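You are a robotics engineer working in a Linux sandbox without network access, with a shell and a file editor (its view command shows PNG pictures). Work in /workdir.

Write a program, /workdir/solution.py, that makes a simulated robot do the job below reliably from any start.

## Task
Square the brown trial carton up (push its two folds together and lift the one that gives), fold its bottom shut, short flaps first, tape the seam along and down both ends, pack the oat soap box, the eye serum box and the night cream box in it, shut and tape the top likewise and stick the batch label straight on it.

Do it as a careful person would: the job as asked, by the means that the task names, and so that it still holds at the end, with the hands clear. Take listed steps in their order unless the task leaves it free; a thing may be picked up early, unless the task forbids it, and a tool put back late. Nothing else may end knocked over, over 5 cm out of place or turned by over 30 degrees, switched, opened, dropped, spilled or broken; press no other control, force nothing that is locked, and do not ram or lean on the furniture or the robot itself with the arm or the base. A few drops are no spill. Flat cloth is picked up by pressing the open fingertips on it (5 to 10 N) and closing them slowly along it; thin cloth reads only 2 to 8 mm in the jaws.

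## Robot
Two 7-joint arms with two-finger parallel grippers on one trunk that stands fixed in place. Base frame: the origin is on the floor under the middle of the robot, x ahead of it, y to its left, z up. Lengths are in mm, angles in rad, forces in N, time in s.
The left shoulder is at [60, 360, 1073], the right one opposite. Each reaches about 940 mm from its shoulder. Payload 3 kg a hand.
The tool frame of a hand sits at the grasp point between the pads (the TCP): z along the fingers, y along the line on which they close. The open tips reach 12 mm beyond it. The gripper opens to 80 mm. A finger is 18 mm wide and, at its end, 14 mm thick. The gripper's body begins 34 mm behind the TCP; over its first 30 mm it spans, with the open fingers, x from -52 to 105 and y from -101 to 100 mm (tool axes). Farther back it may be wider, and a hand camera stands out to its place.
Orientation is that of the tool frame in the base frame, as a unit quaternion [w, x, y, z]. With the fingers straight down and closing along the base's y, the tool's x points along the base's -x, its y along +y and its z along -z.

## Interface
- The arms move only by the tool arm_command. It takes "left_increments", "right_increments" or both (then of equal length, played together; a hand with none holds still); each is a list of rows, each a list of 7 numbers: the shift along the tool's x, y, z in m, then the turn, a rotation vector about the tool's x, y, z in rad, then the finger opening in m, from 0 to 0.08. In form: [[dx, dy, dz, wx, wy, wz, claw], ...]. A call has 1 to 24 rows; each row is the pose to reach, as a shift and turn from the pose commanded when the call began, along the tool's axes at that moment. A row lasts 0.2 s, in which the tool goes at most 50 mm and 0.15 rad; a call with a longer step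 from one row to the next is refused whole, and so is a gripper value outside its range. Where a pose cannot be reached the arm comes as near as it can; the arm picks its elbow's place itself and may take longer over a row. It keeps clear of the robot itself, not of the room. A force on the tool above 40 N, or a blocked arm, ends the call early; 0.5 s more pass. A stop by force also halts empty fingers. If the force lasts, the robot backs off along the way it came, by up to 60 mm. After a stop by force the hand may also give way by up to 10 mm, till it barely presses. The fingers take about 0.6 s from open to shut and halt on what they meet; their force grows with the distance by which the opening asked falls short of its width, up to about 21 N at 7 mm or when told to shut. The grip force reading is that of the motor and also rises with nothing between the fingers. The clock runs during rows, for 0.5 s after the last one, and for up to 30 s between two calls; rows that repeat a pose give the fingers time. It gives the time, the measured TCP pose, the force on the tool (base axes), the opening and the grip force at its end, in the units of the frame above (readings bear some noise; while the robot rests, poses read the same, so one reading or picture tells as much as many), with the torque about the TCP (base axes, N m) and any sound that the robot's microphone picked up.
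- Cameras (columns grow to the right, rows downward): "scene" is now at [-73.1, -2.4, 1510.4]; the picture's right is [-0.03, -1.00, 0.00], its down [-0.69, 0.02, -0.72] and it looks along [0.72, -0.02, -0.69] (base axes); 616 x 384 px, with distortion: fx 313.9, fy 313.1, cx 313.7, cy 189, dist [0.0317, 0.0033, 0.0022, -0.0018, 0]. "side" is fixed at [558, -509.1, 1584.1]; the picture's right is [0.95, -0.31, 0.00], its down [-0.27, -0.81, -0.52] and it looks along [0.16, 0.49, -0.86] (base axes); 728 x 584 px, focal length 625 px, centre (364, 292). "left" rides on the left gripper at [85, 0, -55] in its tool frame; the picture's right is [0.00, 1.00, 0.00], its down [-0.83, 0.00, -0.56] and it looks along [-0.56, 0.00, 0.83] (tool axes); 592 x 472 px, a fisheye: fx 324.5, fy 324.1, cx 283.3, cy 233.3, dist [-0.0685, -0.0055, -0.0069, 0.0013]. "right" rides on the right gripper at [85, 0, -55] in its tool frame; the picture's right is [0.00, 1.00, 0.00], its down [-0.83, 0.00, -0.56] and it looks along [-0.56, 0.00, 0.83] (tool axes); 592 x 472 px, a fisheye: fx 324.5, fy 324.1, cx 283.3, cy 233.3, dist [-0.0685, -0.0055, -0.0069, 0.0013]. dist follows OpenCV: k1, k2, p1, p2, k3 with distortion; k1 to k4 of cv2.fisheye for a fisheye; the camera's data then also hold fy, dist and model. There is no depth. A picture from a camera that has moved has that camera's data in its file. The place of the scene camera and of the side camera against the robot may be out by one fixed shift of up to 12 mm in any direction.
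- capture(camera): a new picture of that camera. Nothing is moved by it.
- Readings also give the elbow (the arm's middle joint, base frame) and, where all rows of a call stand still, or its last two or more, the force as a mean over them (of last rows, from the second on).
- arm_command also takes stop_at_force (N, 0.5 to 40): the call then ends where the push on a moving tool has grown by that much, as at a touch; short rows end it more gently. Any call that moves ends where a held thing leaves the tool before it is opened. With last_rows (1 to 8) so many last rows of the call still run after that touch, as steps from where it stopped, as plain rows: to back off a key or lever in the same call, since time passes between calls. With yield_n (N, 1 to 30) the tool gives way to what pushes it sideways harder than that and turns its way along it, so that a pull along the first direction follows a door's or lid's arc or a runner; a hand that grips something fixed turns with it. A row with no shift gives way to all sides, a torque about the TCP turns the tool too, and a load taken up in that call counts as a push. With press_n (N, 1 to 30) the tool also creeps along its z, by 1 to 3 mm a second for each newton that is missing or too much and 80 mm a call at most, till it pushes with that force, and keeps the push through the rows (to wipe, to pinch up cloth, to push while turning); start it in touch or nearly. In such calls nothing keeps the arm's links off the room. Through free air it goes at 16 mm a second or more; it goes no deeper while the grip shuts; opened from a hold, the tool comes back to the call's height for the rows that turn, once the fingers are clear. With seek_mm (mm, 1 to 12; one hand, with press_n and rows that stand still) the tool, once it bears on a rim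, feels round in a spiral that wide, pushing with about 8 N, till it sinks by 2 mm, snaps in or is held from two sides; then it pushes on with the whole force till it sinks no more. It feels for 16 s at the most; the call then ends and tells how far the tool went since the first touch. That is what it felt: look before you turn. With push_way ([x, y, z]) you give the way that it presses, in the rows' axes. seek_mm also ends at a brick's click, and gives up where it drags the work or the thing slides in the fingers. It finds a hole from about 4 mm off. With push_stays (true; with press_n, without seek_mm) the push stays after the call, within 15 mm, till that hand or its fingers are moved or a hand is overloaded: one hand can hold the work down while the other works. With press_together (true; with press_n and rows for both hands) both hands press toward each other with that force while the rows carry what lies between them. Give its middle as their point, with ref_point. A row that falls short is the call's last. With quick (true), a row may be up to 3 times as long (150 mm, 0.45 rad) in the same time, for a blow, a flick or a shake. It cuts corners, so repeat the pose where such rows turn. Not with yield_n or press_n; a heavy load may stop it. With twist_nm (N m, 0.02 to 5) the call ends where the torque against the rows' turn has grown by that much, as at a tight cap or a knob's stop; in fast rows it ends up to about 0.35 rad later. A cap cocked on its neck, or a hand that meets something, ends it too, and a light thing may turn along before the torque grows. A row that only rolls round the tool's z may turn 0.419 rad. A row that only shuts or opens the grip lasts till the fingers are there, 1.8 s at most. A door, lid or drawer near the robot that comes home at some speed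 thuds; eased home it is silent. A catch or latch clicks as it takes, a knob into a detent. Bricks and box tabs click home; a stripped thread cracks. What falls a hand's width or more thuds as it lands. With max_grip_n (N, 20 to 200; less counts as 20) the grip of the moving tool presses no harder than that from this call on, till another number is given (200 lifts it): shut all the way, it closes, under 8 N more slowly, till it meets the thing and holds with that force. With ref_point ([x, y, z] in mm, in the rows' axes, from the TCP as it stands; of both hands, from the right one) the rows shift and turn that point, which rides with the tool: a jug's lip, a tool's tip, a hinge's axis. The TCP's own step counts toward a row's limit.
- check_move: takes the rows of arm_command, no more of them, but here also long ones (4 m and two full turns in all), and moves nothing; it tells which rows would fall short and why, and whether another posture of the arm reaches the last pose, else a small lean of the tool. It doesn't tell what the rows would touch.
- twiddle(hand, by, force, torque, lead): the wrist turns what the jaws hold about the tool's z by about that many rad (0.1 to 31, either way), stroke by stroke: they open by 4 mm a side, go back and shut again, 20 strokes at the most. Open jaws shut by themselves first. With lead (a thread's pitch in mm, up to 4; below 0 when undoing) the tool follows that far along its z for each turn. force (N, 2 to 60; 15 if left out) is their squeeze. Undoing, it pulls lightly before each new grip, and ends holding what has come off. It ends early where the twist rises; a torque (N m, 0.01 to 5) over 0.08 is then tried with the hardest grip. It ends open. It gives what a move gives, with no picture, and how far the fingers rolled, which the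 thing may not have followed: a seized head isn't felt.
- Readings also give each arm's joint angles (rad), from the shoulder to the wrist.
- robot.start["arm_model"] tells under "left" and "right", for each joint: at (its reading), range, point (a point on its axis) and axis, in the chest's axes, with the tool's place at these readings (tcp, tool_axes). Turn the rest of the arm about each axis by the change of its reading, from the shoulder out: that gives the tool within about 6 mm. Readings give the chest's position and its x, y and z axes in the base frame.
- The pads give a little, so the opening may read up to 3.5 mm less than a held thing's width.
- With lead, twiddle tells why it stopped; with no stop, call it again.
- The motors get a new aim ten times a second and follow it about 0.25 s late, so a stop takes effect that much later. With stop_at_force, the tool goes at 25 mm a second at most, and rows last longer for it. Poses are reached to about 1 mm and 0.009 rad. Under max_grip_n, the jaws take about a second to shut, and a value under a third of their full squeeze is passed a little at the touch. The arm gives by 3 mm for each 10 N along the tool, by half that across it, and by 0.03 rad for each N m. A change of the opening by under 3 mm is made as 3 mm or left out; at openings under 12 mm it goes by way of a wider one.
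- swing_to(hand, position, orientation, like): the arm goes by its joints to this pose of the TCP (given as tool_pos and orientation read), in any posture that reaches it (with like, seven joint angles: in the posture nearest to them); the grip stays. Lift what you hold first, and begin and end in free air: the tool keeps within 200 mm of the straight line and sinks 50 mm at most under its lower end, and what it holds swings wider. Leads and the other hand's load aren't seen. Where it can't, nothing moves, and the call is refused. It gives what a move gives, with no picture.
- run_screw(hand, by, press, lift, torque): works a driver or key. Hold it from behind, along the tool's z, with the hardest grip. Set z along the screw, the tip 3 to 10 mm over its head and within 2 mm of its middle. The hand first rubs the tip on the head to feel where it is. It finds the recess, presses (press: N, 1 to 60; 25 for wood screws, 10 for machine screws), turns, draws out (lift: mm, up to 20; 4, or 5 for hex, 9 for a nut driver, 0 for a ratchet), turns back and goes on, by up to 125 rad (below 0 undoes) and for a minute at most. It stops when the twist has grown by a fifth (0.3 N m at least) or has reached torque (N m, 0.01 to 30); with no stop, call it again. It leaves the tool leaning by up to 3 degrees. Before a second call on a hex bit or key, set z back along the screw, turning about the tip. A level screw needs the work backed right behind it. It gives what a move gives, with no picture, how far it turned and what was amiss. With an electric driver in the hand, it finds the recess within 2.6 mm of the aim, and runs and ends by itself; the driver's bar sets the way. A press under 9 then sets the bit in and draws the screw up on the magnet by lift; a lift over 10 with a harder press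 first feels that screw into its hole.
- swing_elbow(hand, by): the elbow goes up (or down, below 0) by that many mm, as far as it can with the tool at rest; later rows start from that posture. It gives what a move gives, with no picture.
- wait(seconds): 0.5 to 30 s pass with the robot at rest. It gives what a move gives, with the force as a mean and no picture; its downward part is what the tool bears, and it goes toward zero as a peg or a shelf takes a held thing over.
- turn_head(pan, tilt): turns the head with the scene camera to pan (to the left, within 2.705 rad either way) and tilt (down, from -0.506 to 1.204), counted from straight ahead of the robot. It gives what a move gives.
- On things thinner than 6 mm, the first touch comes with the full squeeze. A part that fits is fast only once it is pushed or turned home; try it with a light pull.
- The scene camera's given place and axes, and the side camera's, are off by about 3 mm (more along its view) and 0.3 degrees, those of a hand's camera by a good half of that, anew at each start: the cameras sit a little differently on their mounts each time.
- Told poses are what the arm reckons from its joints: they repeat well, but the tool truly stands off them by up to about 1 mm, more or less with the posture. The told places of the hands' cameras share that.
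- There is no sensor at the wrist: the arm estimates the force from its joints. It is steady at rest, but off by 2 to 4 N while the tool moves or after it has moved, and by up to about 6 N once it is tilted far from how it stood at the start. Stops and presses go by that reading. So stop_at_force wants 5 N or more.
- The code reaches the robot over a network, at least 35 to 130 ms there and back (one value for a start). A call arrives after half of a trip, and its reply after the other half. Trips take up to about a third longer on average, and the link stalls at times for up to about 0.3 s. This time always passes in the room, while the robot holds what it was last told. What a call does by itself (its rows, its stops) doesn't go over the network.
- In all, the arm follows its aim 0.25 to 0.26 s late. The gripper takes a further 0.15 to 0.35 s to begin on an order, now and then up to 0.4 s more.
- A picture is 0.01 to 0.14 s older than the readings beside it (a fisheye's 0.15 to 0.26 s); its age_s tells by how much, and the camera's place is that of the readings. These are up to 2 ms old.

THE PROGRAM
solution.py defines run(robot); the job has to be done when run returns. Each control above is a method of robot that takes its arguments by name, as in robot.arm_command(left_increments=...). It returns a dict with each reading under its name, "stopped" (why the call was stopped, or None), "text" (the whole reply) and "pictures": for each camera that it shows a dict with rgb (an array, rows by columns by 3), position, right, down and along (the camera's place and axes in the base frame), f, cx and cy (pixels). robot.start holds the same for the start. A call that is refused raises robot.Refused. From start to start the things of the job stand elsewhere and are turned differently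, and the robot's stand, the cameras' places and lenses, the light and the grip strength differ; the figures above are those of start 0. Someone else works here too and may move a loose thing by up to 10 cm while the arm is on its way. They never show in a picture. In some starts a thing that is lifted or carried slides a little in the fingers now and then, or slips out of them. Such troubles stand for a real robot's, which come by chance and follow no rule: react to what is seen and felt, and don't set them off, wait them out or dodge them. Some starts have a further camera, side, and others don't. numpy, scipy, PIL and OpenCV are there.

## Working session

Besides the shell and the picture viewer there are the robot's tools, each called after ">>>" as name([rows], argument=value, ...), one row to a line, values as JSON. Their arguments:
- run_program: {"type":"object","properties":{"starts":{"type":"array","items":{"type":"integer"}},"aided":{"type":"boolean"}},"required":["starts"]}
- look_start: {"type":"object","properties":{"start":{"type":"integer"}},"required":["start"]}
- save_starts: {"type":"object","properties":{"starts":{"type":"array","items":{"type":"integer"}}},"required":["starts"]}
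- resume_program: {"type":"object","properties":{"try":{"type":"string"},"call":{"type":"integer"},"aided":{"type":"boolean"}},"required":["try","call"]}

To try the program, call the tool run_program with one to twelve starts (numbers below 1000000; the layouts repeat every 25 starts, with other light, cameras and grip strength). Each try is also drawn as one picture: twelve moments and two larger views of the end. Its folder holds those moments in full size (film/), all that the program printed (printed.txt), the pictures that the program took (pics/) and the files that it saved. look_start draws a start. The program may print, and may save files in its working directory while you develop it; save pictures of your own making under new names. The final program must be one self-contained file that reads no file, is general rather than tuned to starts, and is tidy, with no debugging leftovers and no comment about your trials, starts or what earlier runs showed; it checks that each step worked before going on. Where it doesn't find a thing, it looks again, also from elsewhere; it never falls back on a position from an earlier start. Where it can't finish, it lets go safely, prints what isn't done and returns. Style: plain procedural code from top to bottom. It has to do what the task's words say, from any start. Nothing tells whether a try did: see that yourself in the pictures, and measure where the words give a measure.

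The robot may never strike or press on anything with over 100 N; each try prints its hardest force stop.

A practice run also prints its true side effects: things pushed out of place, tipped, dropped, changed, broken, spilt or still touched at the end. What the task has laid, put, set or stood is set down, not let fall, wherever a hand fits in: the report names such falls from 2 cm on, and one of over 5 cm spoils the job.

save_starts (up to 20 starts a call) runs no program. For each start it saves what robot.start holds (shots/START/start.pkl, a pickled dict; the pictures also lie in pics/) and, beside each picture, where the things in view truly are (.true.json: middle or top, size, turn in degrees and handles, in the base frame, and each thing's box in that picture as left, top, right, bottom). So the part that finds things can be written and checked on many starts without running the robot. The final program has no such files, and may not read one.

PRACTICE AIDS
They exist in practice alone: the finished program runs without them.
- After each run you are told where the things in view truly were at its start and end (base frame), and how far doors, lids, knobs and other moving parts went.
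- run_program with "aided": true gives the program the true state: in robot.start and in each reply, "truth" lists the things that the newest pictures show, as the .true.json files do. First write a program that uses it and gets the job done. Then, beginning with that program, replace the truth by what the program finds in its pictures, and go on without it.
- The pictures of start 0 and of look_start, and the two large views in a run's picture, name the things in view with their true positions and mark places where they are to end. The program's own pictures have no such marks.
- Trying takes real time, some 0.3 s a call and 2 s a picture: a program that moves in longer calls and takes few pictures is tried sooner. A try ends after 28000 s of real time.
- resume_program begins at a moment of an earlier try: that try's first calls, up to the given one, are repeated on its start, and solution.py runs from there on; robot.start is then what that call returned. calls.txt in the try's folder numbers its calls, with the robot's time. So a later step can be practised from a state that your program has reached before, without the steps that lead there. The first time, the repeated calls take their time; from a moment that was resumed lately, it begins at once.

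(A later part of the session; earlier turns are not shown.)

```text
truly, parts that move: brown trial carton left bottom flap turns from 90 (shut) to 0 (open) degrees: 0 at the start, 0 to 151.4 on the way, 89.7 at the end; brown trial carton front bottom flap turns from 90 (shut) to 0 (open) degrees: 0 at the start, -76.3 to 90.3 on the way, 90 at the end; brown trial carton left wall turns from 90 (shut) to 0 (open) degrees: 2 at the start, 2 to 135 on the way, 89 at the end; brown trial carton right bottom flap turns from 90 (shut) to 0 (open) degrees: -0 at the start, -0 to 152.3 on the way, 89.7 at the end; brown trial carton back bottom flap turns from 90 (shut) to 0 (open) degrees: 0 at the start, -75 to 90.3 on the way, 90 at the end; brown trial carton right wall turns from 90 (shut) to 0 (open) degrees: 2 at the start, 2 to 92.4 on the way, 89 at the end; brown trial carton left top flap turns from 90 (shut) to 0 (open) degrees: 0 at the start, 0 to 150.3 on the way, 89.9 at the end; brown trial carton back wall turns from 90 (shut) to 0 (open) degrees: 178 at the start, 45 to 178 on the way, 91 at the end
The carton is packed, taped and labelled.
END @725 t=1659.8 real=1475

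start 423: the program ran to its end; ended at 1543 s after 684 calls; force stops 0; side effects: none; picture: runs/105_start423/film.png
truly, at the start (base frame, mm): oat soap box middle [726.0, -355.0, 745.0], turned -102.0 degrees; brown trial carton inside top [666.0, 158.0, 808.0], turned -80.0 degrees; eye serum box middle [716.0, -160.0, 747.0], turned 171.0 degrees; night cream box middle [784.0, -244.0, 750.0], turned 94.0 degrees; batch label middle [638.0, 360.0, 805.0], turned -89.0 degrees; brown trial carton right bottom flap middle [659.0, -32.0, 734.0], turned to -0.0 degrees (shut 90.0, open 0.0); label feeder middle [664.0, 361.0, 767.0], turned -89.0 degrees; brown trial carton left bottom flap middle [620.0, 185.0, 738.0], turned to 0.0 degrees (shut 90.0, open 0.0); brown trial carton back bottom flap middle [649.0, 2.0, 741.0], turned to 0.0 degrees (shut 90.0, open 0.0); brown trial carton front bottom flap middle [622.0, 150.0, 732.0], turned to 0.0 degrees (shut 90.0, open 0.0); brown trial carton right wall middle [742.0, -17.0, 734.0], turned to 2.0 degrees (shut 90.0, open 0.0); brown trial carton left wall middle [704.0, 200.0, 738.0], turned to 2.0 degrees (shut 90.0, open 0.0); brown trial carton back wall middle [736.0, 18.0, 741.0], turned to 178.0 degrees (shut 90.0, open 0.0); brown trial carton left top flap middle [787.0, 215.0, 738.0], turned to 0.0 degrees (shut 90.0, open 0.0); brown trial carton back top flap middle [824.0, 34.0, 741.0], turned to 0.0 degrees (shut 90.0, open 0.0); brown trial carton front top flap middle [797.0, 181.0, 732.0], turned to 0.0 degrees (shut 90.0, open 0.0)
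truly, at the end (base frame, mm): brown trial carton middle [783.0, 0.0, 782.0], turned -91.0 degrees; oat soap box middle [674.0, 0.0, 748.0], turned 0.0 degrees; brown trial carton inside top [707.0, 1.0, 738.0], turned -91.0 degrees; eye serum box middle [686.0, 0.0, 786.0], turned 0.0 degrees; night cream box middle [752.0, 1.0, 753.0], turned 0.0 degrees; batch label middle [674.0, 3.0, 835.0], turned -180.0 degrees; label feeder middle [664.0, 361.0, 767.0], turned -89.0 degrees; blue tape gun middle [761.0, 529.0, 759.0], turned 10.0 degrees
truly, parts that move: brown trial carton right bottom flap turns from 90 (shut) to 0 (open) degrees: -0 at the start, -0 to 153.6 on the way, 89.7 at the end; brown trial carton left bottom flap turns from 90 (shut) to 0 (open) degrees: 0 at the start, 0 to 150.6 on the way, 89.7 at the end; brown trial carton back bottom flap turns from 90 (shut) to 0 (open) degrees: 0 at the start, -75.4 to 90.3 on the way, 90 at the end; brown trial carton front bottom flap turns from 90 (shut) to 0 (open) degrees: 0 at the start, -76 to 90.3 on the way, 90 at the end; brown trial carton right wall turns from 90 (shut) to 0 (open) degrees: 2 at the start, 2 to 92.4 on the way, 89.3 at the end; brown trial carton left wall turns from 90 (shut) to 0 (open) degrees: 2 at the start, 2 to 135 on the way, 89.3 at the end; brown trial carton back wall turns from 90 (shut) to 0 (open) degrees: 178 at the start, 45 to 178 on the way, 90.7 at the end; brown trial carton left top flap turns from 90 (shut) to 0 (open) degrees: 0 at the start, 0 to 150.6 on the way, 89.9 at the end
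The carton is packed, taped and labelled.
END @684 t=1543.4 real=1348
```

```bash
cd /workdir && ./brief 105 200; cut -c1-220 runs/105_start401/log.txt | head -90
```

```text
== 105_start400
[6 @187 t=435]    ** 240 heard: snap
   ** 259 heard: snap
[14 @482 t=1120]    ** 520 heard: snap
   ** 543 heard: snap
[16 @592 t=1369]    !! 606 stopped in row 1 (left hand): the force on the tool passed its limit at 47 N (the readings are from after the stop); the commanded pose is now the mea
    label in hand 69 0.2941171469754957 -1.0730970649129215
[17 @633 t=1459]     label 6.907094202410824 31.11830952359373 0.962628329531185
[19 @675 t=1520] The carton is packed, taped and labelled.
END @679 t=1529.3 real=1376
== 105_start401
[2 @55 t=95]    !! 82 stopped in row 4 (right hand): the force on the tool passed its limit at 42 N (the readings are from after the stop); the commanded pose is now the me
    TROUBLE square_carton a move was stopped (stopped in row 4 (right hand): the force on the tool passed its limit at 42 N (the readings are from after the stop); the commanded pose is now the measur
   !! 97 stopped in row 4 (right hand): the force on the tool passed its limit at 40 N (the readings are from after the stop); the commanded pose is now the me
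    TROUBLE square_carton a move was stopped (stopped in row 4 (right hand): the force on the tool passed its limit at 40 N (the readings are from after the stop); the commanded pose is now the measur
    TROUBLE square_carton no room beside the carton 114
   !! 129 stopped in row 4 (right hand): the force on the tool passed its limit at 40 N (the readings are from after the stop); the commanded pose is now the me
    TROUBLE square_carton a move was stopped (stopped in row 4 (right hand): the force on the tool passed its limit at 40 N (the readings are from after the stop); the commanded pose is now the measur
   !! 144 stopped in row 4 (right hand): the force on the tool passed its limit at 40 N (the readings are from after the stop); the commanded pose is now the me
    TROUBLE square_carton a move was stopped (stopped in row 4 (right hand): the force on the tool passed its limit at 40 N (the readings are from after the stop); the commanded pose is now the measur
Stopped: a move was stopped (stopped in row 4 (right hand): the force on the tool passed its limit at 40 N (the readings are from after the stop); the commanded pose is now the measured one). Not done
END @151 t=287.8 real=214
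== 105_start403
[6 @179 t=420]    ** 231 heard: snap
   ** 255 heard: snap
[14 @475 t=1098]    ** 513 heard: snap
   ** 540 heard: snap
[16 @589 t=1347]     label in hand 69 -0.11304231199126956 5.650663743758374
[17 @630 t=1436]     label 1.5095210773169476 30.991113206227176 0.5285140330573768
[19 @672 t=1496] The carton is packed, taped and labelled.
END @676 t=1505.1 real=1326
== 105_start405
[6 @178 t=423]    ** 229 heard: snap
   ** 252 heard: snap
[14 @473 t=1098]    ** 510 heard: snap
   ** 530 heard: snap
[16 @580 t=1338]     label in hand 69 0.3443566768169527 3.0282182438192673
[17 @621 t=1425]     label 2.5605033411745377 31.30030702203993 -0.11508568092204996
[19 @663 t=1484] The carton is packed, taped and labelled.
END @667 t=1493.1 real=1338
== 105_start409
[6 @179 t=411]    ** 232 heard: snap
   ** 251 heard: snap
[12 @416 t=947]    ** 434 heard: thud
   !! 434 stopped in row 5 (right hand): the held thing left the tool; the commanded pose is now the measured one
    TROUBLE pack a move was stopped (stopped in row 5 (right hand): the held thing left the tool; the commanded pose is now the measured one) 434
[14 @530 t=1199]    ** 568 heard: snap
   ** 588 heard: snap
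[16 @637 t=1437]     label in hand 69 -0.1978235165820225 1.2437340153452685
[17 @677 t=1524]     label -0.5841866221021162 31.79708999994616 0.5529032346124154
[19 @719 t=1582] The carton is packed, taped and labelled.
END @723 t=1591.5 real=1399
== 105_start411
[6 @186 t=432]    ** 238 heard: snap
   ** 267 heard: snap
[14 @486 t=1099]    ** 523 heard: snap
   ** 550 heard: snap
[16 @599 t=1345]     label in hand 69 0.1046688267741769 4.720131530873218
[17 @640 t=1435]     label 0.4242541250684962 31.59557487827813 0.25013351837947084
[19 @682 t=1495] The carton is packed, taped and labelled.
END @686 t=1503.9 real=1327
== 105_start412
[6 @189 t=438]    ** 240 heard: snap
   ** 259 heard: snap
[14 @478 t=1099]    ** 515 heard: snap
   ** 533 heard: snap
[16 @582 t=1337]     label in hand 69 -0.035587436114959015 1.5432712215320912
[17 @623 t=1425]     label 4.091988254958238 31.908189822503676 0.2555149309025637
[19 @665 t=1484] The carton is packed, taped and labelled.
END @669 t=1493.6 real=1321
== 105_start414
[6 @178 t=419]    ** 231 heard: snap
   ** 249 heard: snap
[14 @469 t=1106]    ** 507 heard: snap
   ** 525 heard: snap
[16 @574 t=1349]     label in hand 69 -0.23759713913977373 1.5521130191206916
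[17 @615 t=1439]     label 3.5833277181417915 33.4241405741649 0.12460793274772186
[19 @657 t=1500] The carton is packed, taped and labelled.
END @661 t=1509.5 real=1333
== 105_start420
[6 @199 t=474]    ** 250 heard: snap
   ** 275 heard: snap
[12 @439 t=1031]    !! 455 stopped in row 13 (right hand): the held thing left the tool; the commanded pose is now the measured one
    TROUBLE pack a move was stopped (stopped in row 13 (right hand): the held thing left the tool; the commanded pose is now the measured one) 455
[14 @529 t=1241]    ** 566 heard: snap
   ** 589 heard: snap
[16 @638 t=1494]     label in hand 69 0.5526348819750645 -1.2116185604676655
[17 @679 t=1586]     label 4.318387186592315 33.70993929177311 -0.126650409118497
[19 @721 t=1650] The carton is packed, taped and labelled.
END @725 t=1659.8 real=1475
== 105_start421
[6 @179 t=430]    ** 230 heard: snap
   ** 251 heard: snap
[10 @360 t=865]    !! 373 stopped in row 4 (right hand): the held thing left the tool; the commanded pose is now the measured one
   !! 393 stopped in row 4 (right hand): the held thing left the tool; the commanded pose is now the measured one
[14 @511 t=1193]    ** 548 heard: snap
   ** 569 heard: snap
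[16 @618 t=1437]     label in hand 69 1.1030630052610458e-16 0.9999999999999998
[17 @659 t=1527]     label 3.470972138502162 32.99265505378035 0.4875119357165545
[19 @701 t=1590] The carton is packed, taped and labelled.
END @705 t=1599.1 real=1390
== 105_start422
[6 @209 t=495]    ** 261 heard: snap
   ** 280 heard: snap
[14 @500 t=1160]    ** 538 heard: snap
   ** 558 heard: snap
[16 @607 t=1401]     label in hand 69 0.4626266750353808 2.408488612836439
[17 @648 t=1492]     label 3.459277544208415 31.498935769966177 0.33736145822956587
[19 @690 t=1551] The carton is packed, taped and labelled.
END @694 t=1559.9 real=1362
== 105_start423
[1 @5 t=6]    !! 57 stopped in row 5 (right hand): the held thing left the tool; the commanded pose is now the measured one
[6 @199 t=453]    ** 252 heard: snap
   ** 271 heard: snap
[14 @491 t=1137]    ** 529 heard: snap
   ** 548 heard: snap
[16 @597 t=1384]     label in hand 69 0.585079055151642 1.7193033735233223
[17 @638 t=1474]     label 2.294579721408756 32.03098062168472 0.41295493719201204
[19 @680 t=1534] The carton is packed, taped and labelled.
END @684 t=1543.4 real=1348
STEP 0 find the table @0 t=0
   table 547.0 -410.0
STEP 1 set the boxes aside @5 t=6
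    box oat soap box (array([ 753.9, -102.9]), 144, 52.0) true ([753.0, -102.0, 745.0], 145.0, 0)
    box eye serum box (array([587.4, -91.4]), 88, 34.0) true ([587.0, -90.0, 747.0], -91.0, 0)
    box night cream box (array([ 624.8, -198.1]), 45, 52.0) true ([623.0, -197.0, 750.0], 135.0, 0)
> take_box @14 t=17
    box night cream box (array([ 625.9, -197.1]), 44, 52.0) true ([623.0, -197.0, 750.0], 135.0, 0)
    grip 20.3
    park night cream box [ 625.9 -197.1  761. ] lean [  0.   0. -57.] -> [ 705. -348.  730.]
    box night cream box (array([ 703.9, -349. ]), 90, 52.0) true ([703.0, -349.0, 750.0], 91.0, 0)
> take_box @27 t=40
    box oat soap box (array([755.7, -97.6]), 145, 52.0) true ([753.0, -102.0, 745.0], 145.0, 0)
    grip 34.8
    park oat soap box [755.7 -97.6 751. ] lean [  0.   0. -57.] -> [ 612. -348.  730.]
    box oat soap box (array([ 614.8, -347.8]), 182, 52.0) true ([613.0, -348.0, 745.0], 1.0, 0)
> take_box @40 t=67
    box eye serum box (array([590.5, -88.5]), 89, 34.0) true ([587.0, -90.0, 747.0], -91.0, 0)
    grip 30.8
    park eye serum box [590.5 -88.5 755. ] lean [  0.   0. -57.] -> [ 812. -348.  730.]
    box eye serum box (array([ 812.8, -348.4]), 181, 34.0) true ([811.0, -348.0, 747.0], -179.0, 0)
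STEP 2 square the carton @55 t=95
> fetch_carton @55 t=95
    flat (array([701.7, 144.5, 730. ]), np.float64(108.86183318661384))
    T  @61 bb=0 bt=0 bw=178 fb=0 ft=0 lb=0 lt=0 lw=2 rb=-0 rw=2 | mid [701.  142.5 736. ] az 108.5 | C [677.0, 213.0, 732.0] y-71 t0 | inside [635.0, 199.0, 808.0] y-71 tNone
    [flat] @64 l [675.7 219.9 754. ] e[-0.1 -0.3  0. ] F[ 1.7 -1.1  1.7] g50.0
    [flat] @64 r [ 520.1 -430.  1080. ] e[0. 0. 0.] F[-1.3  1.  -0.3] g58.3
    [dragged] @65 l [675.  170.6 753.9] e[0.9 0.4 3.9] F[1.1 1.9 9.1] g50.0
    [dragged] @65 r [ 519.9 -430.  1080.1] e[-0.2  0.   0.1] F[-1.2  1.1  0. ] g58.3
    flat (array([702.2,  97.2, 730. ]), np.float64(109.56128643908316))
    T  @69 bb=0 bt=0 bw=178 fb=0 ft=0 lb=0 lt=0 lw=2 rb=-0 rw=2 | mid [701.5  95.  736. ] az 109.3 | C [677.0, 166.0, 732.0] y-71 t0 | inside [635.0, 151.0, 808.0] y-71 tNone
    [flat] @73 l [675.9 172.6 755.8] e[0. 0. 0.] F[ 0.6 -1.5  1.5] g50.0
    [flat] @73 r [746.3 -25.5 753.1] e[ 0.6 -0.2 -0. ] F[-0.9 -0.1  0.5] g50.3
    [dragged] @74 l [700.8   9.5 755. ] e[0.8 1.5 3.2] F[2.9 2.9 5.9] g50.0
    [dragged] @74 r [ 701.1 -200.   753.6] e[1.1 2.  4.5] F[0.8 2.7 8.1] g50.2
    flat (array([699.9, -70.4, 730. ]), np.float64(89.99660358797242))
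    T  @80 bb=0 bt=0 bw=178 fb=0 ft=0 lb=0 lt=0 lw=2 rb=-0 rw=2 | mid [699.5 -72.5 736. ] az 89.7 | C [700.0, 3.0, 732.0] y-90 t0 | inside [655.0, 3.0, 808.0] y-90 tNone
> pop_open @80 t=146
   !! 82 stopped in row 4 (right hand): the force on the tool passed its limit at 42 N (the readings are from after the stop); the commanded pose is now the me
    TROUBLE square_carton a move was stopped (stopped in row 4 (right hand): the force on the tool passed its limit at 42 N (the readings are from after the stop); the commanded pose is now the measured one) 82
> fetch_carton @89 t=168
    flat (array([699.9, -70.4, 730. ]), np.float64(89.95988220306377))
    T  @95 bb=0 bt=0 bw=178 fb=0 ft=0 lb=0 lt=0 lw=2 rb=-0 rw=2 | mid [699.5 -72.5 736. ] az 89.7 | C [700.0, 3.0, 732.0] y-90 t0 | inside [655.0, 3.0, 808.0] y-90 tNone
> pop_open @95 t=175
   !! 97 stopped in row 4 (right hand): the force on the tool passed its limit at 40 N (the readings are from after the stop); the commanded pose is now the me
    TROUBLE square_carton a move was stopped (stopped in row 4 (right hand): the force on the tool passed its limit at 40 N (the readings are from after the stop); the commanded pose is now the measured one) 97
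> fetch_carton @104 t=197
    flat (array([699.8, -70.3, 730. ]), np.float64(90.06258619770294))
    T  @110 bb=0 bt=0 bw=178 fb=0 ft=0 lb=0 lt=0 lw=2 rb=-0 rw=2 | mid [699.5 -72.5 736. ] az 89.7 | C [700.0, 3.0, 732.0] y-90 t0 | inside [655.0, 3.0, 808.0] y-90 tNone
> pop_open @110 t=204
    TROUBLE square_carton no room beside the carton 114
> fetch_carton @121 t=230
    flat (array([699.7, -70.5, 730. ]), np.float64(89.87764621148251))
    T  @127 bb=0 bt=0 bw=178 fb=0 ft=0 lb=0 lt=0 lw=2 rb=-0 rw=2 | mid [699.5 -72.5 736. ] az 89.7 | C [700.0, 3.0, 732.0] y-90 t0 | inside [655.0, 3.0, 808.0] y-90 tNone
> pop_open @127 t=237
   !! 129 stopped in row 4 (right hand): the force on the tool passed its limit at 40 N (the readings are from after the stop); the commanded pose is now the me
    TROUBLE square_carton a move was stopped (stopped in row 4 (right hand): the force on the tool passed its limit at 40 N (the readings are from after the stop); the commanded pose is now the measured one) 129
> fetch_carton @136 t=259
    flat (array([699.5, -70.2, 730. ]), np.float64(90.0829305932177))
    T  @142 bb=0 bt=0 bw=178 fb=0 ft=0 lb=0 lt=0 lw=2 rb=-0 rw=2 | mid [699.5 -72.5 736. ] az 89.7 | C [700.0, 3.0, 732.0] y-90 t0 | inside [655.0, 3.0, 808.0] y-90 tNone
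> pop_open @142 t=266
   !! 144 stopped in row 4 (right hand): the force on the tool passed its limit at 40 N (the readings are from after the stop); the commanded pose is now the me
    TROUBLE square_carton a move was stopped (stopped in row 4 (right hand): the force on the tool passed its limit at 40 N (the readings are from after the stop); the commanded pose is now the measured one) 144
Stopped: a move was stopped (stopped in row 4 (right hand): the force on the tool passed its limit at 40 N (the readings are from after the stop); the commanded pose is now the measured one). Not done: square the carton,
END @151 t=287.8 real=214
```

```bash
cd /workdir/src && cat d_erect.py
```

```text
# ---------------------------------------------------------------- squaring the carton

def find_flat(near=None):
    """Looks for the flat carton with the left hand: where it is expected, where the head sees it, elsewhere."""
    for near in [near, "head", *[vec(700, y, TABLE) for y in (250, 50)]]:
        if isinstance(near, str):
            rest("left")
            near = (locate_flat(snapshot("scene")) or [None])[0]
        flat = None if near is None else locate_flat(look_down("left", near + vec(-40, 60, 0), 1060))
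        if flat:
            print("    flat", flat); said()  #DEV
            return flat
    raise RuntimeError("the flat carton was not found")


def on_flat(hand, middle, yaw, z):
    """The pose that has a hand's fingertips on its half of the flat carton."""
    out, way = (80, yaw) if hand == "left" else (130, yaw + 180)
    return level(middle + out * heading(way), z), facing(way)


def drag_flat(hands, middle, yaw, goal, goal_yaw):
    """Presses fingertips on the flat carton and draws it over the table. Tells whether they met it."""
    follow({hand: route(hand, on_flat(hand, middle, yaw, TABLE + 100), 900) for hand in hands}, claw=50)
    follow({hand: [on_flat(hand, middle, yaw, TABLE + 45)] for hand in hands}, step=15)
    met = all(feel(hand, on_flat(hand, middle, yaw, TABLE + 15)[0]) for hand in hands)
    show("flat")  #DEV
    if met:
        low = {hand: S["aim"][hand][0][2] - 4 for hand in hands}
        follow({hand: [on_flat(hand, middle + (goal - middle) * t, yaw + (goal_yaw - yaw) * t, low[hand])
                       for t in np.linspace(0, 1, 6)] for hand in hands}, step=12, turn=0.05)
        show("dragged")  #DEV
    follow({hand: [(level(S["aim"][hand][0], TABLE + 100), S["aim"][hand][1])] for hand in hands}, step=20)
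    if "right" in hands:
        rest("right")
    return met


def fetch_carton():
    """Drags the flat carton to where both hands reach its folds."""
    goal = vec(max(700, S["front"] + 134), max(S["edge"] + 338, -120), TABLE)
    middle, yaw = find_flat()
    for k in range(5):
        if abs(middle[0] - goal[0]) < 8 + k and abs(middle[1] - goal[1]) < 14 + k and abs(yaw - 90) < 4 + k:
            S["flat"] = middle, yaw
            return
        if in_reach("right", on_flat("right", middle + 15 * X, yaw, TABLE + 10)):
            hands, end = HANDS, (goal, 90.0)
        else:
            hands, end = ["left"], (vec(goal[0], min(middle[1] - 50, 140), TABLE), yaw)
        middle, yaw = find_flat(end[0] if drag_flat(hands, middle, yaw, *end) else middle)
    raise RuntimeError("the flat carton could not be drawn into place")


def squeeze(way, inward, up, newtons, step):
    """Moves the right hand while it pushes along a way."""
    p, r = S["aim"]["right"]
    follow({"right": [(p + inward * way + up * UP, r)] * (1 if up else 8)}, step=step, press_n=newtons,
           push_way=[float(v) for v in r.T @ way])


def on_right_wall(angle, under=14.0):
    """The pose in which the right fingertips bear the right wall at an angle, some way under its upper fold."""
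    corner, yaw, _ = S["tube"]
    r, out = facing(yaw + 180, max(0.0, angle - 90) / 2), -heading(yaw)
    wall = out * cos(angle) + UP * sin(angle)
    return corner + LENGTH * out + WIDTH * wall - under * (UP if angle < 90 else wall) - r @ vec(-9, 0, TIP), r


def on_left_fold(angle):
    """The pose in which the left fingertips back the left fold and the hand leans clear of the rising wall."""
    corner, yaw, _ = S["tube"]
    tilt = np.clip(angle - 38, 0, 25)
    r, high = facing(yaw, tilt), 18 * sin(tilt) + 1.5
    return corner + high * (UP - heading(yaw) * cos(angle) / sin(angle)) - r @ vec(-9, 0, TIP), r


def pop_open():
    """Pushes the two folds together and lifts the right one, which gives."""
    middle, yaw = S["flat"]
    way = heading(yaw)

    def apart():
        return (measured("left")[0] - measured("right")[0]) @ way
    outside = [(level(middle + (FLAT / 2 + 24) * heading(side), TABLE + 40), facing(side)) for side in (yaw, yaw + 180)]
    travel_both([(p + 60 * UP, r) for p, r in outside], 900, claw=44)
    both([outside], step=15)
    for hand, (p, _) in zip(HANDS, outside):
        need(feel(hand, level(p, TABLE + 5), 5) and measured(hand)[0][2] < TABLE + 17, "no room beside the carton")
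    show("table")  #DEV
    (left, r), (right, s) = S["aim"]["left"], S["aim"]["right"]
    both([((left - 21 * way + 0.5 * UP, r), (right + 15 * way + 2.5 * UP, s))], step=4)
    show("in")  #DEV
    for newtons in (14, 28):
        squeeze(way, 0, 0, newtons, 2)
    show("pressed"); peek()  #DEV
    need(abs(apart() - FLAT - 18) < 12, "the folds are not between the hands")
    for stage in ((0, 26, 28, 2), (4, 26, 28, 2), (8, 21, 12, 3), (8, 21, 12, 3)):
        squeeze(way, *stage)
        show("lift"); peek()  #DEV
    need(apart() < FLAT - 4, "the carton did not open")
    S["tube"] = middle + ((measured("left")[0] - middle) @ way - 11) * way, yaw, 25.0
    # The fingers rise with the fold: sliding down on it while the wall is low, they would wedge it.
    both([(on_left_fold(angle), on_right_wall(angle, under))
          for angle, under in ((45, 0), (50, 0), (54, 1), (58, 4), (62, 9), (64, 14))], step=8)
    pause(4)
    show("held"); peek()  #DEV
    follow({"right": [on_right_wall(angle) for angle in range(60, 15, -5)]}, step=12)
    show("let"); peek()  #DEV
    shift("right", -15 * way)
    shift("left", 25 * way + 10 * UP, step=10)
    print("    tube", S["tube"]); peek()  #DEV


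def bend_square():
    """Holds the carton by its lowest flap and bends the walls past upright, so that they spring back square."""
    corner, yaw, angle = S["tube"]
    near, r = heading(yaw + 90), facing(yaw + 90, 56)
    hold = by_tip(corner + (WALL / 2 + FLAP - 14) * near - 110 * heading(yaw) + 22 * UP, r)[0]
    travel("left", (hold + 50 * near + 30 * UP, r), 920, claw=0)
    follow({"left": [(hold + 25 * near, r), (hold, r)]}, step=10)
    need(feel("left", hold - 22 * UP), "the lowest flap was not met")
    shift("left", -9 * UP, step=3)
    show("flap", "left"); peek()  #DEV
    follow({"right": [on_right_wall(a) for a in np.arange(angle - 5, 126, 5)]}, step=8)
    show("125"); peek()  #DEV
    idle = force("right")
    for most in range(128, 146, 2):
        follow({"right": [on_right_wall(most)]}, step=4)
        show(f"{most}", "right")  #DEV
        if np.linalg.norm(force("right") - idle) > 7:
            break
    peek()  #DEV
    pause(10)
    follow({"right": [on_right_wall(a) for a in np.arange(most, 74, -5)]}, step=15)
    S["tube"] = corner, yaw, 90.0
    peek("let")  #DEV
    follow({"left": [(hold, r), (hold + 50 * near + 10 * UP, r)]}, step=10)
    shift("right", 80 * UP - 30 * heading(yaw))
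    peek("free")  #DEV


def tube_shows():
    """Looks down on the opened carton and its right wall, and notes its place and the angle of its end walls."""
    corner, yaw, angle = S["tube"]
    middle = corner - (LENGTH + WIDTH * cos(angle)) / 2 * heading(yaw)
    rest("left")
    for eye in (level(middle - 200 * heading(yaw), 1300), level(middle - 240 * heading(yaw), 1340)):
        found, share = fit_carton(look_from("right", eye), lying_tube, (*middle[:2], yaw, angle))
        said()  #DEV
        if share > 0.95:
            middle, yaw, angle = vec(*found[:2], TABLE), *found[2:]
            S["tube"] = middle + (LENGTH + WIDTH * cos(angle) + 2) / 2 * heading(yaw), yaw, angle
            S["carton"] = middle, yaw
            return True
    return False


def square_carton():
    if "tube" in S and tube_shows() and S["tube"][2] > 15:
        corner, yaw, angle = S["tube"]
        p, r = on_right_wall(angle - 5)
        beside = [(level(corner + 40 * heading(yaw), 940), facing(yaw, 25)), (p - 25 * heading(yaw), r)]
        travel_both(beside, 960, claw=44)
    else:
        fetch_carton()
        pop_open()
    bend_square()
    need(tube_shows() and abs(S["tube"][2] - 90) < 10, "the carton does not stay square")


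# ---------------------------------------------------------------- turning and placing the carton

def clasping(pinch, yaw, roll, half):
    """The poses in which the open fingertips of the two hands are on the end walls."""
    axis = heading(yaw)
    down = turned(axis, roll) @ -UP
    slant = 14 * min(1.0, 1.42 * cos(roll))
    return [by_tip(pinch + side * axis * (half + 9 * sin(slant)),
                   axes(down * sin(slant) - side * axis * cos(slant), -down)) for side in (1, -1)]


def span():
    """Half the distance between the fingertips of the two hands."""
    left, right = [p + TIP * r[:, 2] for p, r in map(measured, HANDS)]
    return np.linalg.norm(left - right) / 2


def tumble(middle, yaw, offset, roll, goal):
    """Takes the carton by its end walls and gives it a quarter turn, its top going away from the robot.

    middle and goal are the middle of its walls before and after; the hands take it at an offset from there.
    """
    pinch, end = middle + turned(UP, yaw - 90) @ offset, goal + turned(Y, 90) @ offset
    travel_both(clasping(pinch + 50 * UP, yaw, roll, 150), 1060, claw=50)
    both([clasping(pinch, yaw, roll, 135)], step=15)
    both([clasping(pinch, yaw, roll, 109.5)], step=5)
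    half = span() - 9 * abs(S["aim"]["left"][1][:, 2] @ turned(heading(yaw), roll) @ UP)
    show(f"clasp {half:.1f}")  #DEV
    need(111 < half < 116, "the carton is not between the hands")
    half -= 3.6
    both([clasping(pinch + 20 * UP, yaw, roll, half)], step=8)
    both([clasping(pinch + (end - pinch) * t + UP * (20 + 55 * sin(180 * t)), yaw + (90 - yaw) * t, roll + 90 * t, half)
          for t in np.linspace(0.1, 1, 10)], step=12, turn=0.08)
    show("turned"); peek()  #DEV
    both([clasping(end, 90, roll + 90, half)], step=5)
    show("down")  #DEV
    both([clasping(end, 90, roll + 90, 135)], step=8)
    both([clasping(end + 60 * UP, 90, roll + 90, 150), clasping(level(end, 1060), 90, 0, 200)])


def carton_shows(*shapes):
    """Looks down on the carton with the right hand and notes its place. Returns the shape that it has, or None.

    A shape is a function that gives the carton's corners, with the values that it takes after x, y and yaw.
    """
    middle, yaw = S["carton"]
    for eye in (level(middle, 1300), level(middle - 60 * Y, 1330)):
        picture = look_from("right", eye)
        fits = [fit_carton(picture, lambda x, y, yaw: corners(x, y, yaw, *more), (*middle[:2], yaw))
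                for corners, *more in shapes]
        said()  #DEV
        best = np.argmax([share - min(np.linalg.norm(found[:2] - middle[:2]), 30) / 1000 for found, share in fits])
        (x, y, found_yaw), share = fits[best]
        if share > 0.94:
            S["carton"] = vec(x, y, TABLE), found_yaw
            return shapes[best]
    return None


def find_carton(hinge, *bends):
    """Finds the standing carton. Returns which of these bends its upper flaps have."""
    shape = carton_shows(*[(standing_carton, hinge, *bend) for bend in bends])
    need(shape, "the carton does not stand as it should")
    return shape[2:]


def quarter_turn(before, after, height, offset, roll, goal):
    """Turns the carton from the shape before to the shape after.

    The hands set it down more exactly than the camera sees it, so the difference corrects later pictures.
    """
    for _ in range(3):
        try:
            tumble(level(S["carton"][0], height), S["carton"][1], offset, roll, goal)
            S["carton"] = level(goal, TABLE), 90.0
        except RuntimeError:
            stand_back()
        rest("left")
        shape = carton_shows(before, after)
        need(shape, "the carton has fallen out of the hands")
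        if shape == after:
            error = S["carton"][0] - level(goal, TABLE)
            if np.linalg.norm(error) < 7:
                S["camera error"] = S["camera error"] + error / 2 @ S["aim"]["right"][1]
                S["carton"] = S["carton"][0] - error / 2, S["carton"][1]
            return
    raise RuntimeError("the carton could not be turned")


def turn_bottom_up():
    goal = vec(705, S["carton"][0][1], BOTTOM_UP - 52)
    quarter_turn((lying_tube, 90), (standing_carton, BOTTOM_UP, *OPEN), TABLE + 78.5, vec(-20, 0, 40), -35, goal)


def turn_upright():
    place = open_place(360, 360)
    quarter_turn((standing_carton, BOTTOM_UP, *SHUT), (lying_carton,), BOTTOM_UP - 51.5, vec(-40, 0, 10), -35,
                 level(place, TABLE + 78.5))
    quarter_turn((lying_carton,), (standing_carton, UPRIGHT, *OPEN), TABLE + 78.5, vec(-25, 0, 40), -65,
                 level(place, UPRIGHT - 51.5))


def work_place():
    return vec(np.clip(S["front"] + 100, 655, 697), 55, TABLE)


def open_place(least=380, most=520):
    """Where the carton has room for a hand at each end, between the parked boxes and the label feeder."""
    return vec(705, S["edge"] + np.clip(-S["edge"], least + 15, most + 15), TABLE)


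def slide_by_flap(goal, yaw, turn, out, top):
    """Takes the carton by an upright flap, out from its middle at an angle to the seam, and slides it."""
    def on_flap(middle, way, z):
        return level(middle + heading(way + turn) * out, z), facing(way + turn + 90)
    middle, way = S["carton"]
    travel("right", on_flap(middle, way, top + 30), top + 80, claw=44)
    need(not feel("right", on_flap(middle, way, top - 7)[0]), "the flap was not where it seemed")
    move("right", claw=0)
    show("flap", "right")  #DEV
    need(gap("right") > 0.7, "the flap was missed")
    follow({"right": [on_flap(middle + (goal - middle) * t, way + (yaw - way) * t, top - 6.5)
                      for t in np.linspace(0.1, 1, 10)]}, step=10, turn=0.06)
    move("right", claw=44)
    shift("right", 50 * UP, step=20)


def facing_tips(turn, out, z, carton=None):
    """Poses with the two hands' fingertips opposite each other, out from the carton's middle.

    With turn 0 they are on the line of the seam, with turn 90 across it. The wrists lean apart where the hands
    are close, and together where the far one would be out of reach.
    """
    middle, yaw = carton or S["carton"]
    tilt = np.interp(out, (46, 58, 87, 132, 152), (12, 10, 3, -4, -12))
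    return [by_tip(level(middle + heading(way) * out, z), facing(way, tilt)) for way in (yaw + turn, yaw + turn + 180)]


def slide_by_ends(goal, yaw, top):
    """Takes the carton by its end walls, between the fingers of both hands, and slides it."""
    middle, way = S["carton"]
    rest(*HANDS, posture=ELBOW_OUT)
    travel_both(facing_tips(0, END + 24, top + 40), top + 100, claw=70)
    both([facing_tips(0, END + 24, top - 26)], step=12)
    both([facing_tips(0, END + 7, top - 26)], step=5)
    show("vice")  #DEV
    both([facing_tips(0, END + 7, top - 26, (middle + (goal - middle) * t, way + (yaw - way) * t))
          for t in np.linspace(0.1, 1, 10)], step=10, turn=0.06)
    both([facing_tips(0, END + 24, z, (goal, yaw)) for z in (top - 26, top + 70)], step=15)
    rest(*HANDS)


def stands_at(goal, yaw):
    return np.linalg.norm(S["carton"][0] - goal) < 13 and abs(S["carton"][1] - yaw) < 3.5


def place_carton(hinge, goal, yaw, *bends):
    """Finds the standing carton and slides it to a place and azimuth. Returns which of these bends its flaps have."""
    for _ in range(5):
        bend = find_carton(hinge, *bends)
        if stands_at(goal, yaw):
            return bend
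        if bend == OPEN:
            slide_by_flap(goal, yaw, 90, WIDTH / 2, hinge + FLAP)
        elif bend == SPREAD:
            slide_by_flap(goal, yaw, 180, LENGTH / 2, hinge + FLAP - 4)
        else:
            slide_by_ends(goal, yaw, hinge + 1)
        S["carton"] = goal, yaw
    raise RuntimeError("the carton does not slide into place")


def place_for_work(hinge, *bends):
    return place_carton(hinge, work_place(), SLANT, *bends)


def place_in_the_open(hinge):
    place_carton(hinge, open_place(), 90.0, SHUT)


# ---------------------------------------------------------------- the flaps

def spread_long_flaps(hinge):
    rest(*HANDS, posture=ELBOW_OUT)
    travel_both(facing_tips(90, 100, hinge + 110), hinge + 140, claw=0)
    both([facing_tips(90, 58, hinge + 100), facing_tips(90, 58, hinge + 55)], step=15)
    both([facing_tips(90, 66 + 55 * sin(bend), hinge + 2 + 55 * cos(bend)) for bend in range(0, 81, 10)], step=10)
    pause(2)
    both([facing_tips(90, 110, hinge + 110)])
    rest(*HANDS)


def open_out(hinge):
    """Slides the open carton to where both hands reach all its flaps, and spreads the long ones out of the way."""
    for _ in range(3):
        if place_for_work(hinge, OPEN, SPREAD) == SPREAD:
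            return
        spread_long_flaps(hinge)
    raise RuntimeError("the long flaps do not stay spread")


def fold_short_flaps(hinge):
    """Bends the short flaps far into the carton, so that they spring back level."""
    low = hinge - 4
    travel_both(facing_tips(0, 132, hinge + 100), hinge + 140, claw=0)
    both([facing_tips(0, 130, low + 50)], step=15)
    both([facing_tips(0, 121 - 50 * sin(bend), low + 2 + 50 * cos(bend)) for bend in range(0, 91, 10)], step=10)
    both([facing_tips(0, out, low - deep) for out, deep in ((64, 15), (68, 32), (89, 32))], step=8)
    pause(4)
    show("deep"); peek()  #DEV
    held_up = [measured(hand)[0][2] - S["aim"][hand][0][2] for hand in HANDS]
    both([facing_tips(0, 64, low - 25), facing_tips(0, 64, low + 40), facing_tips(0, 70, hinge + 100)], step=15)
    need(1 < min(held_up) and max(held_up) < 8, "a short flap did not go down under the fingers")


def fold_long_flaps(hinge):
    both([facing_tips(45, 130, hinge + 100), facing_tips(90, 150, hinge + 90)])
    both([facing_tips(90, 152, hinge + 32)], step=15)
    both([facing_tips(90, 100, hinge + 45), facing_tips(90, 58, hinge + 42)], step=10)
    both([facing_tips(90, 48, hinge + 25), facing_tips(90, 46, hinge + 1)], step=8)
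    pause(3)
    show("long"); peek()  #DEV
    both([facing_tips(90, 50, hinge + 70), facing_tips(90, 100, hinge + 130)])


def fold_flaps(hinge):
    for _ in range(3):
        if place_for_work(hinge, SPREAD, FOLDED) == FOLDED:
            S["flaps"] = FOLDED
            return
        rest(*HANDS, posture=ELBOW_OUT)
        fold_short_flaps(hinge)
        fold_long_flaps(hinge)
        rest(*HANDS)
    raise RuntimeError("the flaps do not stay folded")
```

```bash
cd /workdir && awk '/^STEP 10/,/^STEP 14/' runs/105_start400/log.txt | cut -c1-260; cat src/f_pack.py
```

```text
STEP 10 pack the oat soap box @368 t=865
    fit [666.   55.   40.7] 0.978
    T  @371 bt=-40 bw=91 ft=-40 lt=0 rt=0 rw=89 | C [710.0, -6.0, 782.0] y-141 t90 | inside [662.0, 53.0, 738.0] y-141 tNone
    inside oat soap box []
> take_box @374 t=874
    box oat soap box (array([ 631.8, -497.1]), 166, 52.0) true ([626.0, -498.0, 745.0], 166.0, 0)
    grip 27.5
> stow @381 t=886
    [set] @389 r [651.6  71.7 765. ] e[-0.  0.  0.] F[-0.7 -1.6 -1.2] g49.7
    fit [665.8  55.2  40.7] 0.978
    T  @395 bt=-40 bw=91 ft=-40 lt=-0 rt=0 rw=89 | C [711.0, -6.0, 782.0] y-141 t90 | inside [662.0, 53.0, 738.0] y-141 tNone
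    inside oat soap box [1804, 1563]
STEP 11 pack the night cream box @397 t=927
    fit [665.9  55.1  40.8] 0.978
    T  @400 bt=-40 bw=91 ft=-40 lt=-0 rt=0 rw=89 | C [711.0, -6.0, 782.0] y-141 t90 | inside [662.0, 53.0, 738.0] y-141 tNone
    inside night cream box []
> take_box @403 t=936
    box night cream box (array([ 724.9, -496.4]), 168, 52.0) true ([720.0, -497.0, 750.0], -102.0, 0)
    grip 25.5
> stow @410 t=948
    [set] @417 r [684.   34.4 805.2] e[ 0.5 -0.3 -0. ] F[ 0.  -1.1  2.1] g49.1
    fit [666.4  54.6  40.8] 0.978
    T  @422 bt=-40 bw=91 ft=-40 lt=-0 rt=0 rw=89 | C [711.0, -6.0, 782.0] y-141 t90 | inside [662.0, 53.0, 738.0] y-141 tNone
    inside night cream box [1136, 456, 225]
STEP 12 pack the eye serum box @424 t=976
    fit [666.4  54.5  40.7] 0.978
    T  @427 bt=-40 bw=91 ft=-40 lt=-0 rt=0 rw=89 | C [711.0, -6.0, 782.0] y-141 t90 | inside [662.0, 53.0, 738.0] y-141 tNone
    inside eye serum box []
> take_box @430 t=986
    box eye serum box (array([ 831.4, -497.3]), 170, 34.0) true ([827.0, -498.0, 747.0], 170.0, 0)
    grip 25.3
> stow @437 t=999
    [set] @445 r [655.9  66.8 829.8] e[-0.   0.1  0. ] F[-0.5 -0.4 -0.8] g30.9
    [set] @448 r [658.8  63.7 825.9] e[0.3 0.1 0. ] F[ 0.9 -1.4 -1.5] g30.9
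    fit [666.5  54.8  40.8] 0.978
    T  @454 bt=-40 bw=91 ft=-40 lt=-0 rt=0 rw=89 | C [711.0, -6.0, 782.0] y-141 t90 | inside [662.0, 53.0, 738.0] y-141 tNone
    inside eye serum box [2560]
STEP 13 fold the top shut @456 t=1042
    fit [666.5  54.8  40.7] 0.979
    fit [684.4  57.2  97.8] 0.633
    T  @459 bt=-40 bw=91 ft=-40 lt=-0 rt=0 rw=89 | C [711.0, -6.0, 782.0] y-141 t90 | inside [662.0, 53.0, 738.0] y-141 tNone
    [deep] @468 l [733.2 109.7 814. ] e[-1.2 -3.5  3.4] F[-3.7 -7.1  5.9] g0.0
    [deep] @468 r [599.1  -0.9 814.2] e[0.5 2.7 3.6] F[3.5 4.5 5.4] g0.0
    [long] @474 l [636.   89.  853.4] e[ 1.2 -2.6  6.1] F[ 3.7 -4.4 11.7] g0.0
    [long] @474 r [696.2  21.7 853.3] e[-2.   3.7  6. ] F[-5.4  1.3  9.6] g0.0
    fit [611.8  77.5  59. ] 0.678
    fit [669.1  54.4  40.7] 0.966
    T  @482 bt=44 bw=91 ft=44 lt=90 rt=89 rw=89 | C [716.0, -3.0, 782.0] y-140 t90 | inside [667.0, 55.0, 738.0] y-140 tNone
STEP 14 tape the top @482 t=1120


# ---------------------------------------------------------------- packing

def stowing(name):
    """A grasp with which the hand can follow a box down into the carton, or None."""
    p, yaw, size = S["boxes"][name]
    _, out, reach, tilt, _ = STOWED[name]
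    for way in sorted(wrap(yaw + np.arange(0, 360, 90 if size[0] == size[1] else 180)), key=abs):
        pose = p + UP * (size[2] + 1) - heading(way) * (out - reach), facing(way, tilt)
        if can_take("right", pose) and can_take("right", drawn_back(pose, 110)) and clearance(name, pose) > 2:
            return (pose,)
    return None


def over_box(name, height):
    """The pose over a box that has the fingers straight down."""
    p = S["boxes"][name][0]
    return drawn_in("right", (level(p, height), facing(outward(p))))


def stow(name):
    """Carries the box in the right hand low over the table to the carton, lifts it in and sets it down.

    A box that meets the rim is moved toward the seam.
    """
    side, _, reach, tilt, floor = STOWED[name]
    size, r = S["boxes"][name][2], facing(S["carton"][1] + side * 90, tilt)
    beside = vec(730, -220, TABLE + size[2] + 85)
    if abs(azimuth(S["aim"]["right"][1][:, 0])) < 45:
        move("right", *over_box(name, beside[2]), step=25)
    if S["aim"]["right"][0][1] < beside[1]:
        move("right", beside, step=25)
        travel("right", (level(beside, 975), r), 0, step=25)
    height = 975
    for inward in (0, 4, 8):
        p = on_carton(0, side * (reach - inward), floor + size[2] + 1)
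        travel("right", (level(p, height), r), height, step=30)
        if not feel("right", p + 30 * UP, 10):
            feel("right", p)
        show("set", "right")  #DEV
        if measured("right")[0][2] < UPRIGHT - 6:
            move("right", claw=size[1] + 16)
            S["held"]["right"] = None
            return move("right", level(p, 975), step=20)
        height = measured("right")[0][2] + 12
    raise RuntimeError(f"the {name} does not go down into the carton")


def shows_inside(name):
    middle, yaw = S["carton"]
    view = chart(snapshot("right"), level(middle, TABLE + 40), heading(yaw), heading(yaw + 90), (104, 70), 1.5)
    print("    inside", name, [int(part.sum() * 2.25) for part in patches(view, tinted(view, BOXES[name][0]), 0, 60)])  #DEV
    return bool(patches(view, tinted(view, BOXES[name][0]), 0, 450))


def pack(name):
    for _ in range(6):
        place_for_work(UPRIGHT, SPREAD)
        if shows_inside(name):
            del S["boxes"][name]
            return
        travel("right", over_box(name, 975), 975)
        if take_box(name, stowing):
            stow(name)
        else:
            find_box(name)
            if not stowing(name) and parking(name, own_places(name)):
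                move_box(name, own_places(name))
            elif not stowing(name):
                free_box(name)
    raise RuntimeError(f"the {name} could not be packed")
```

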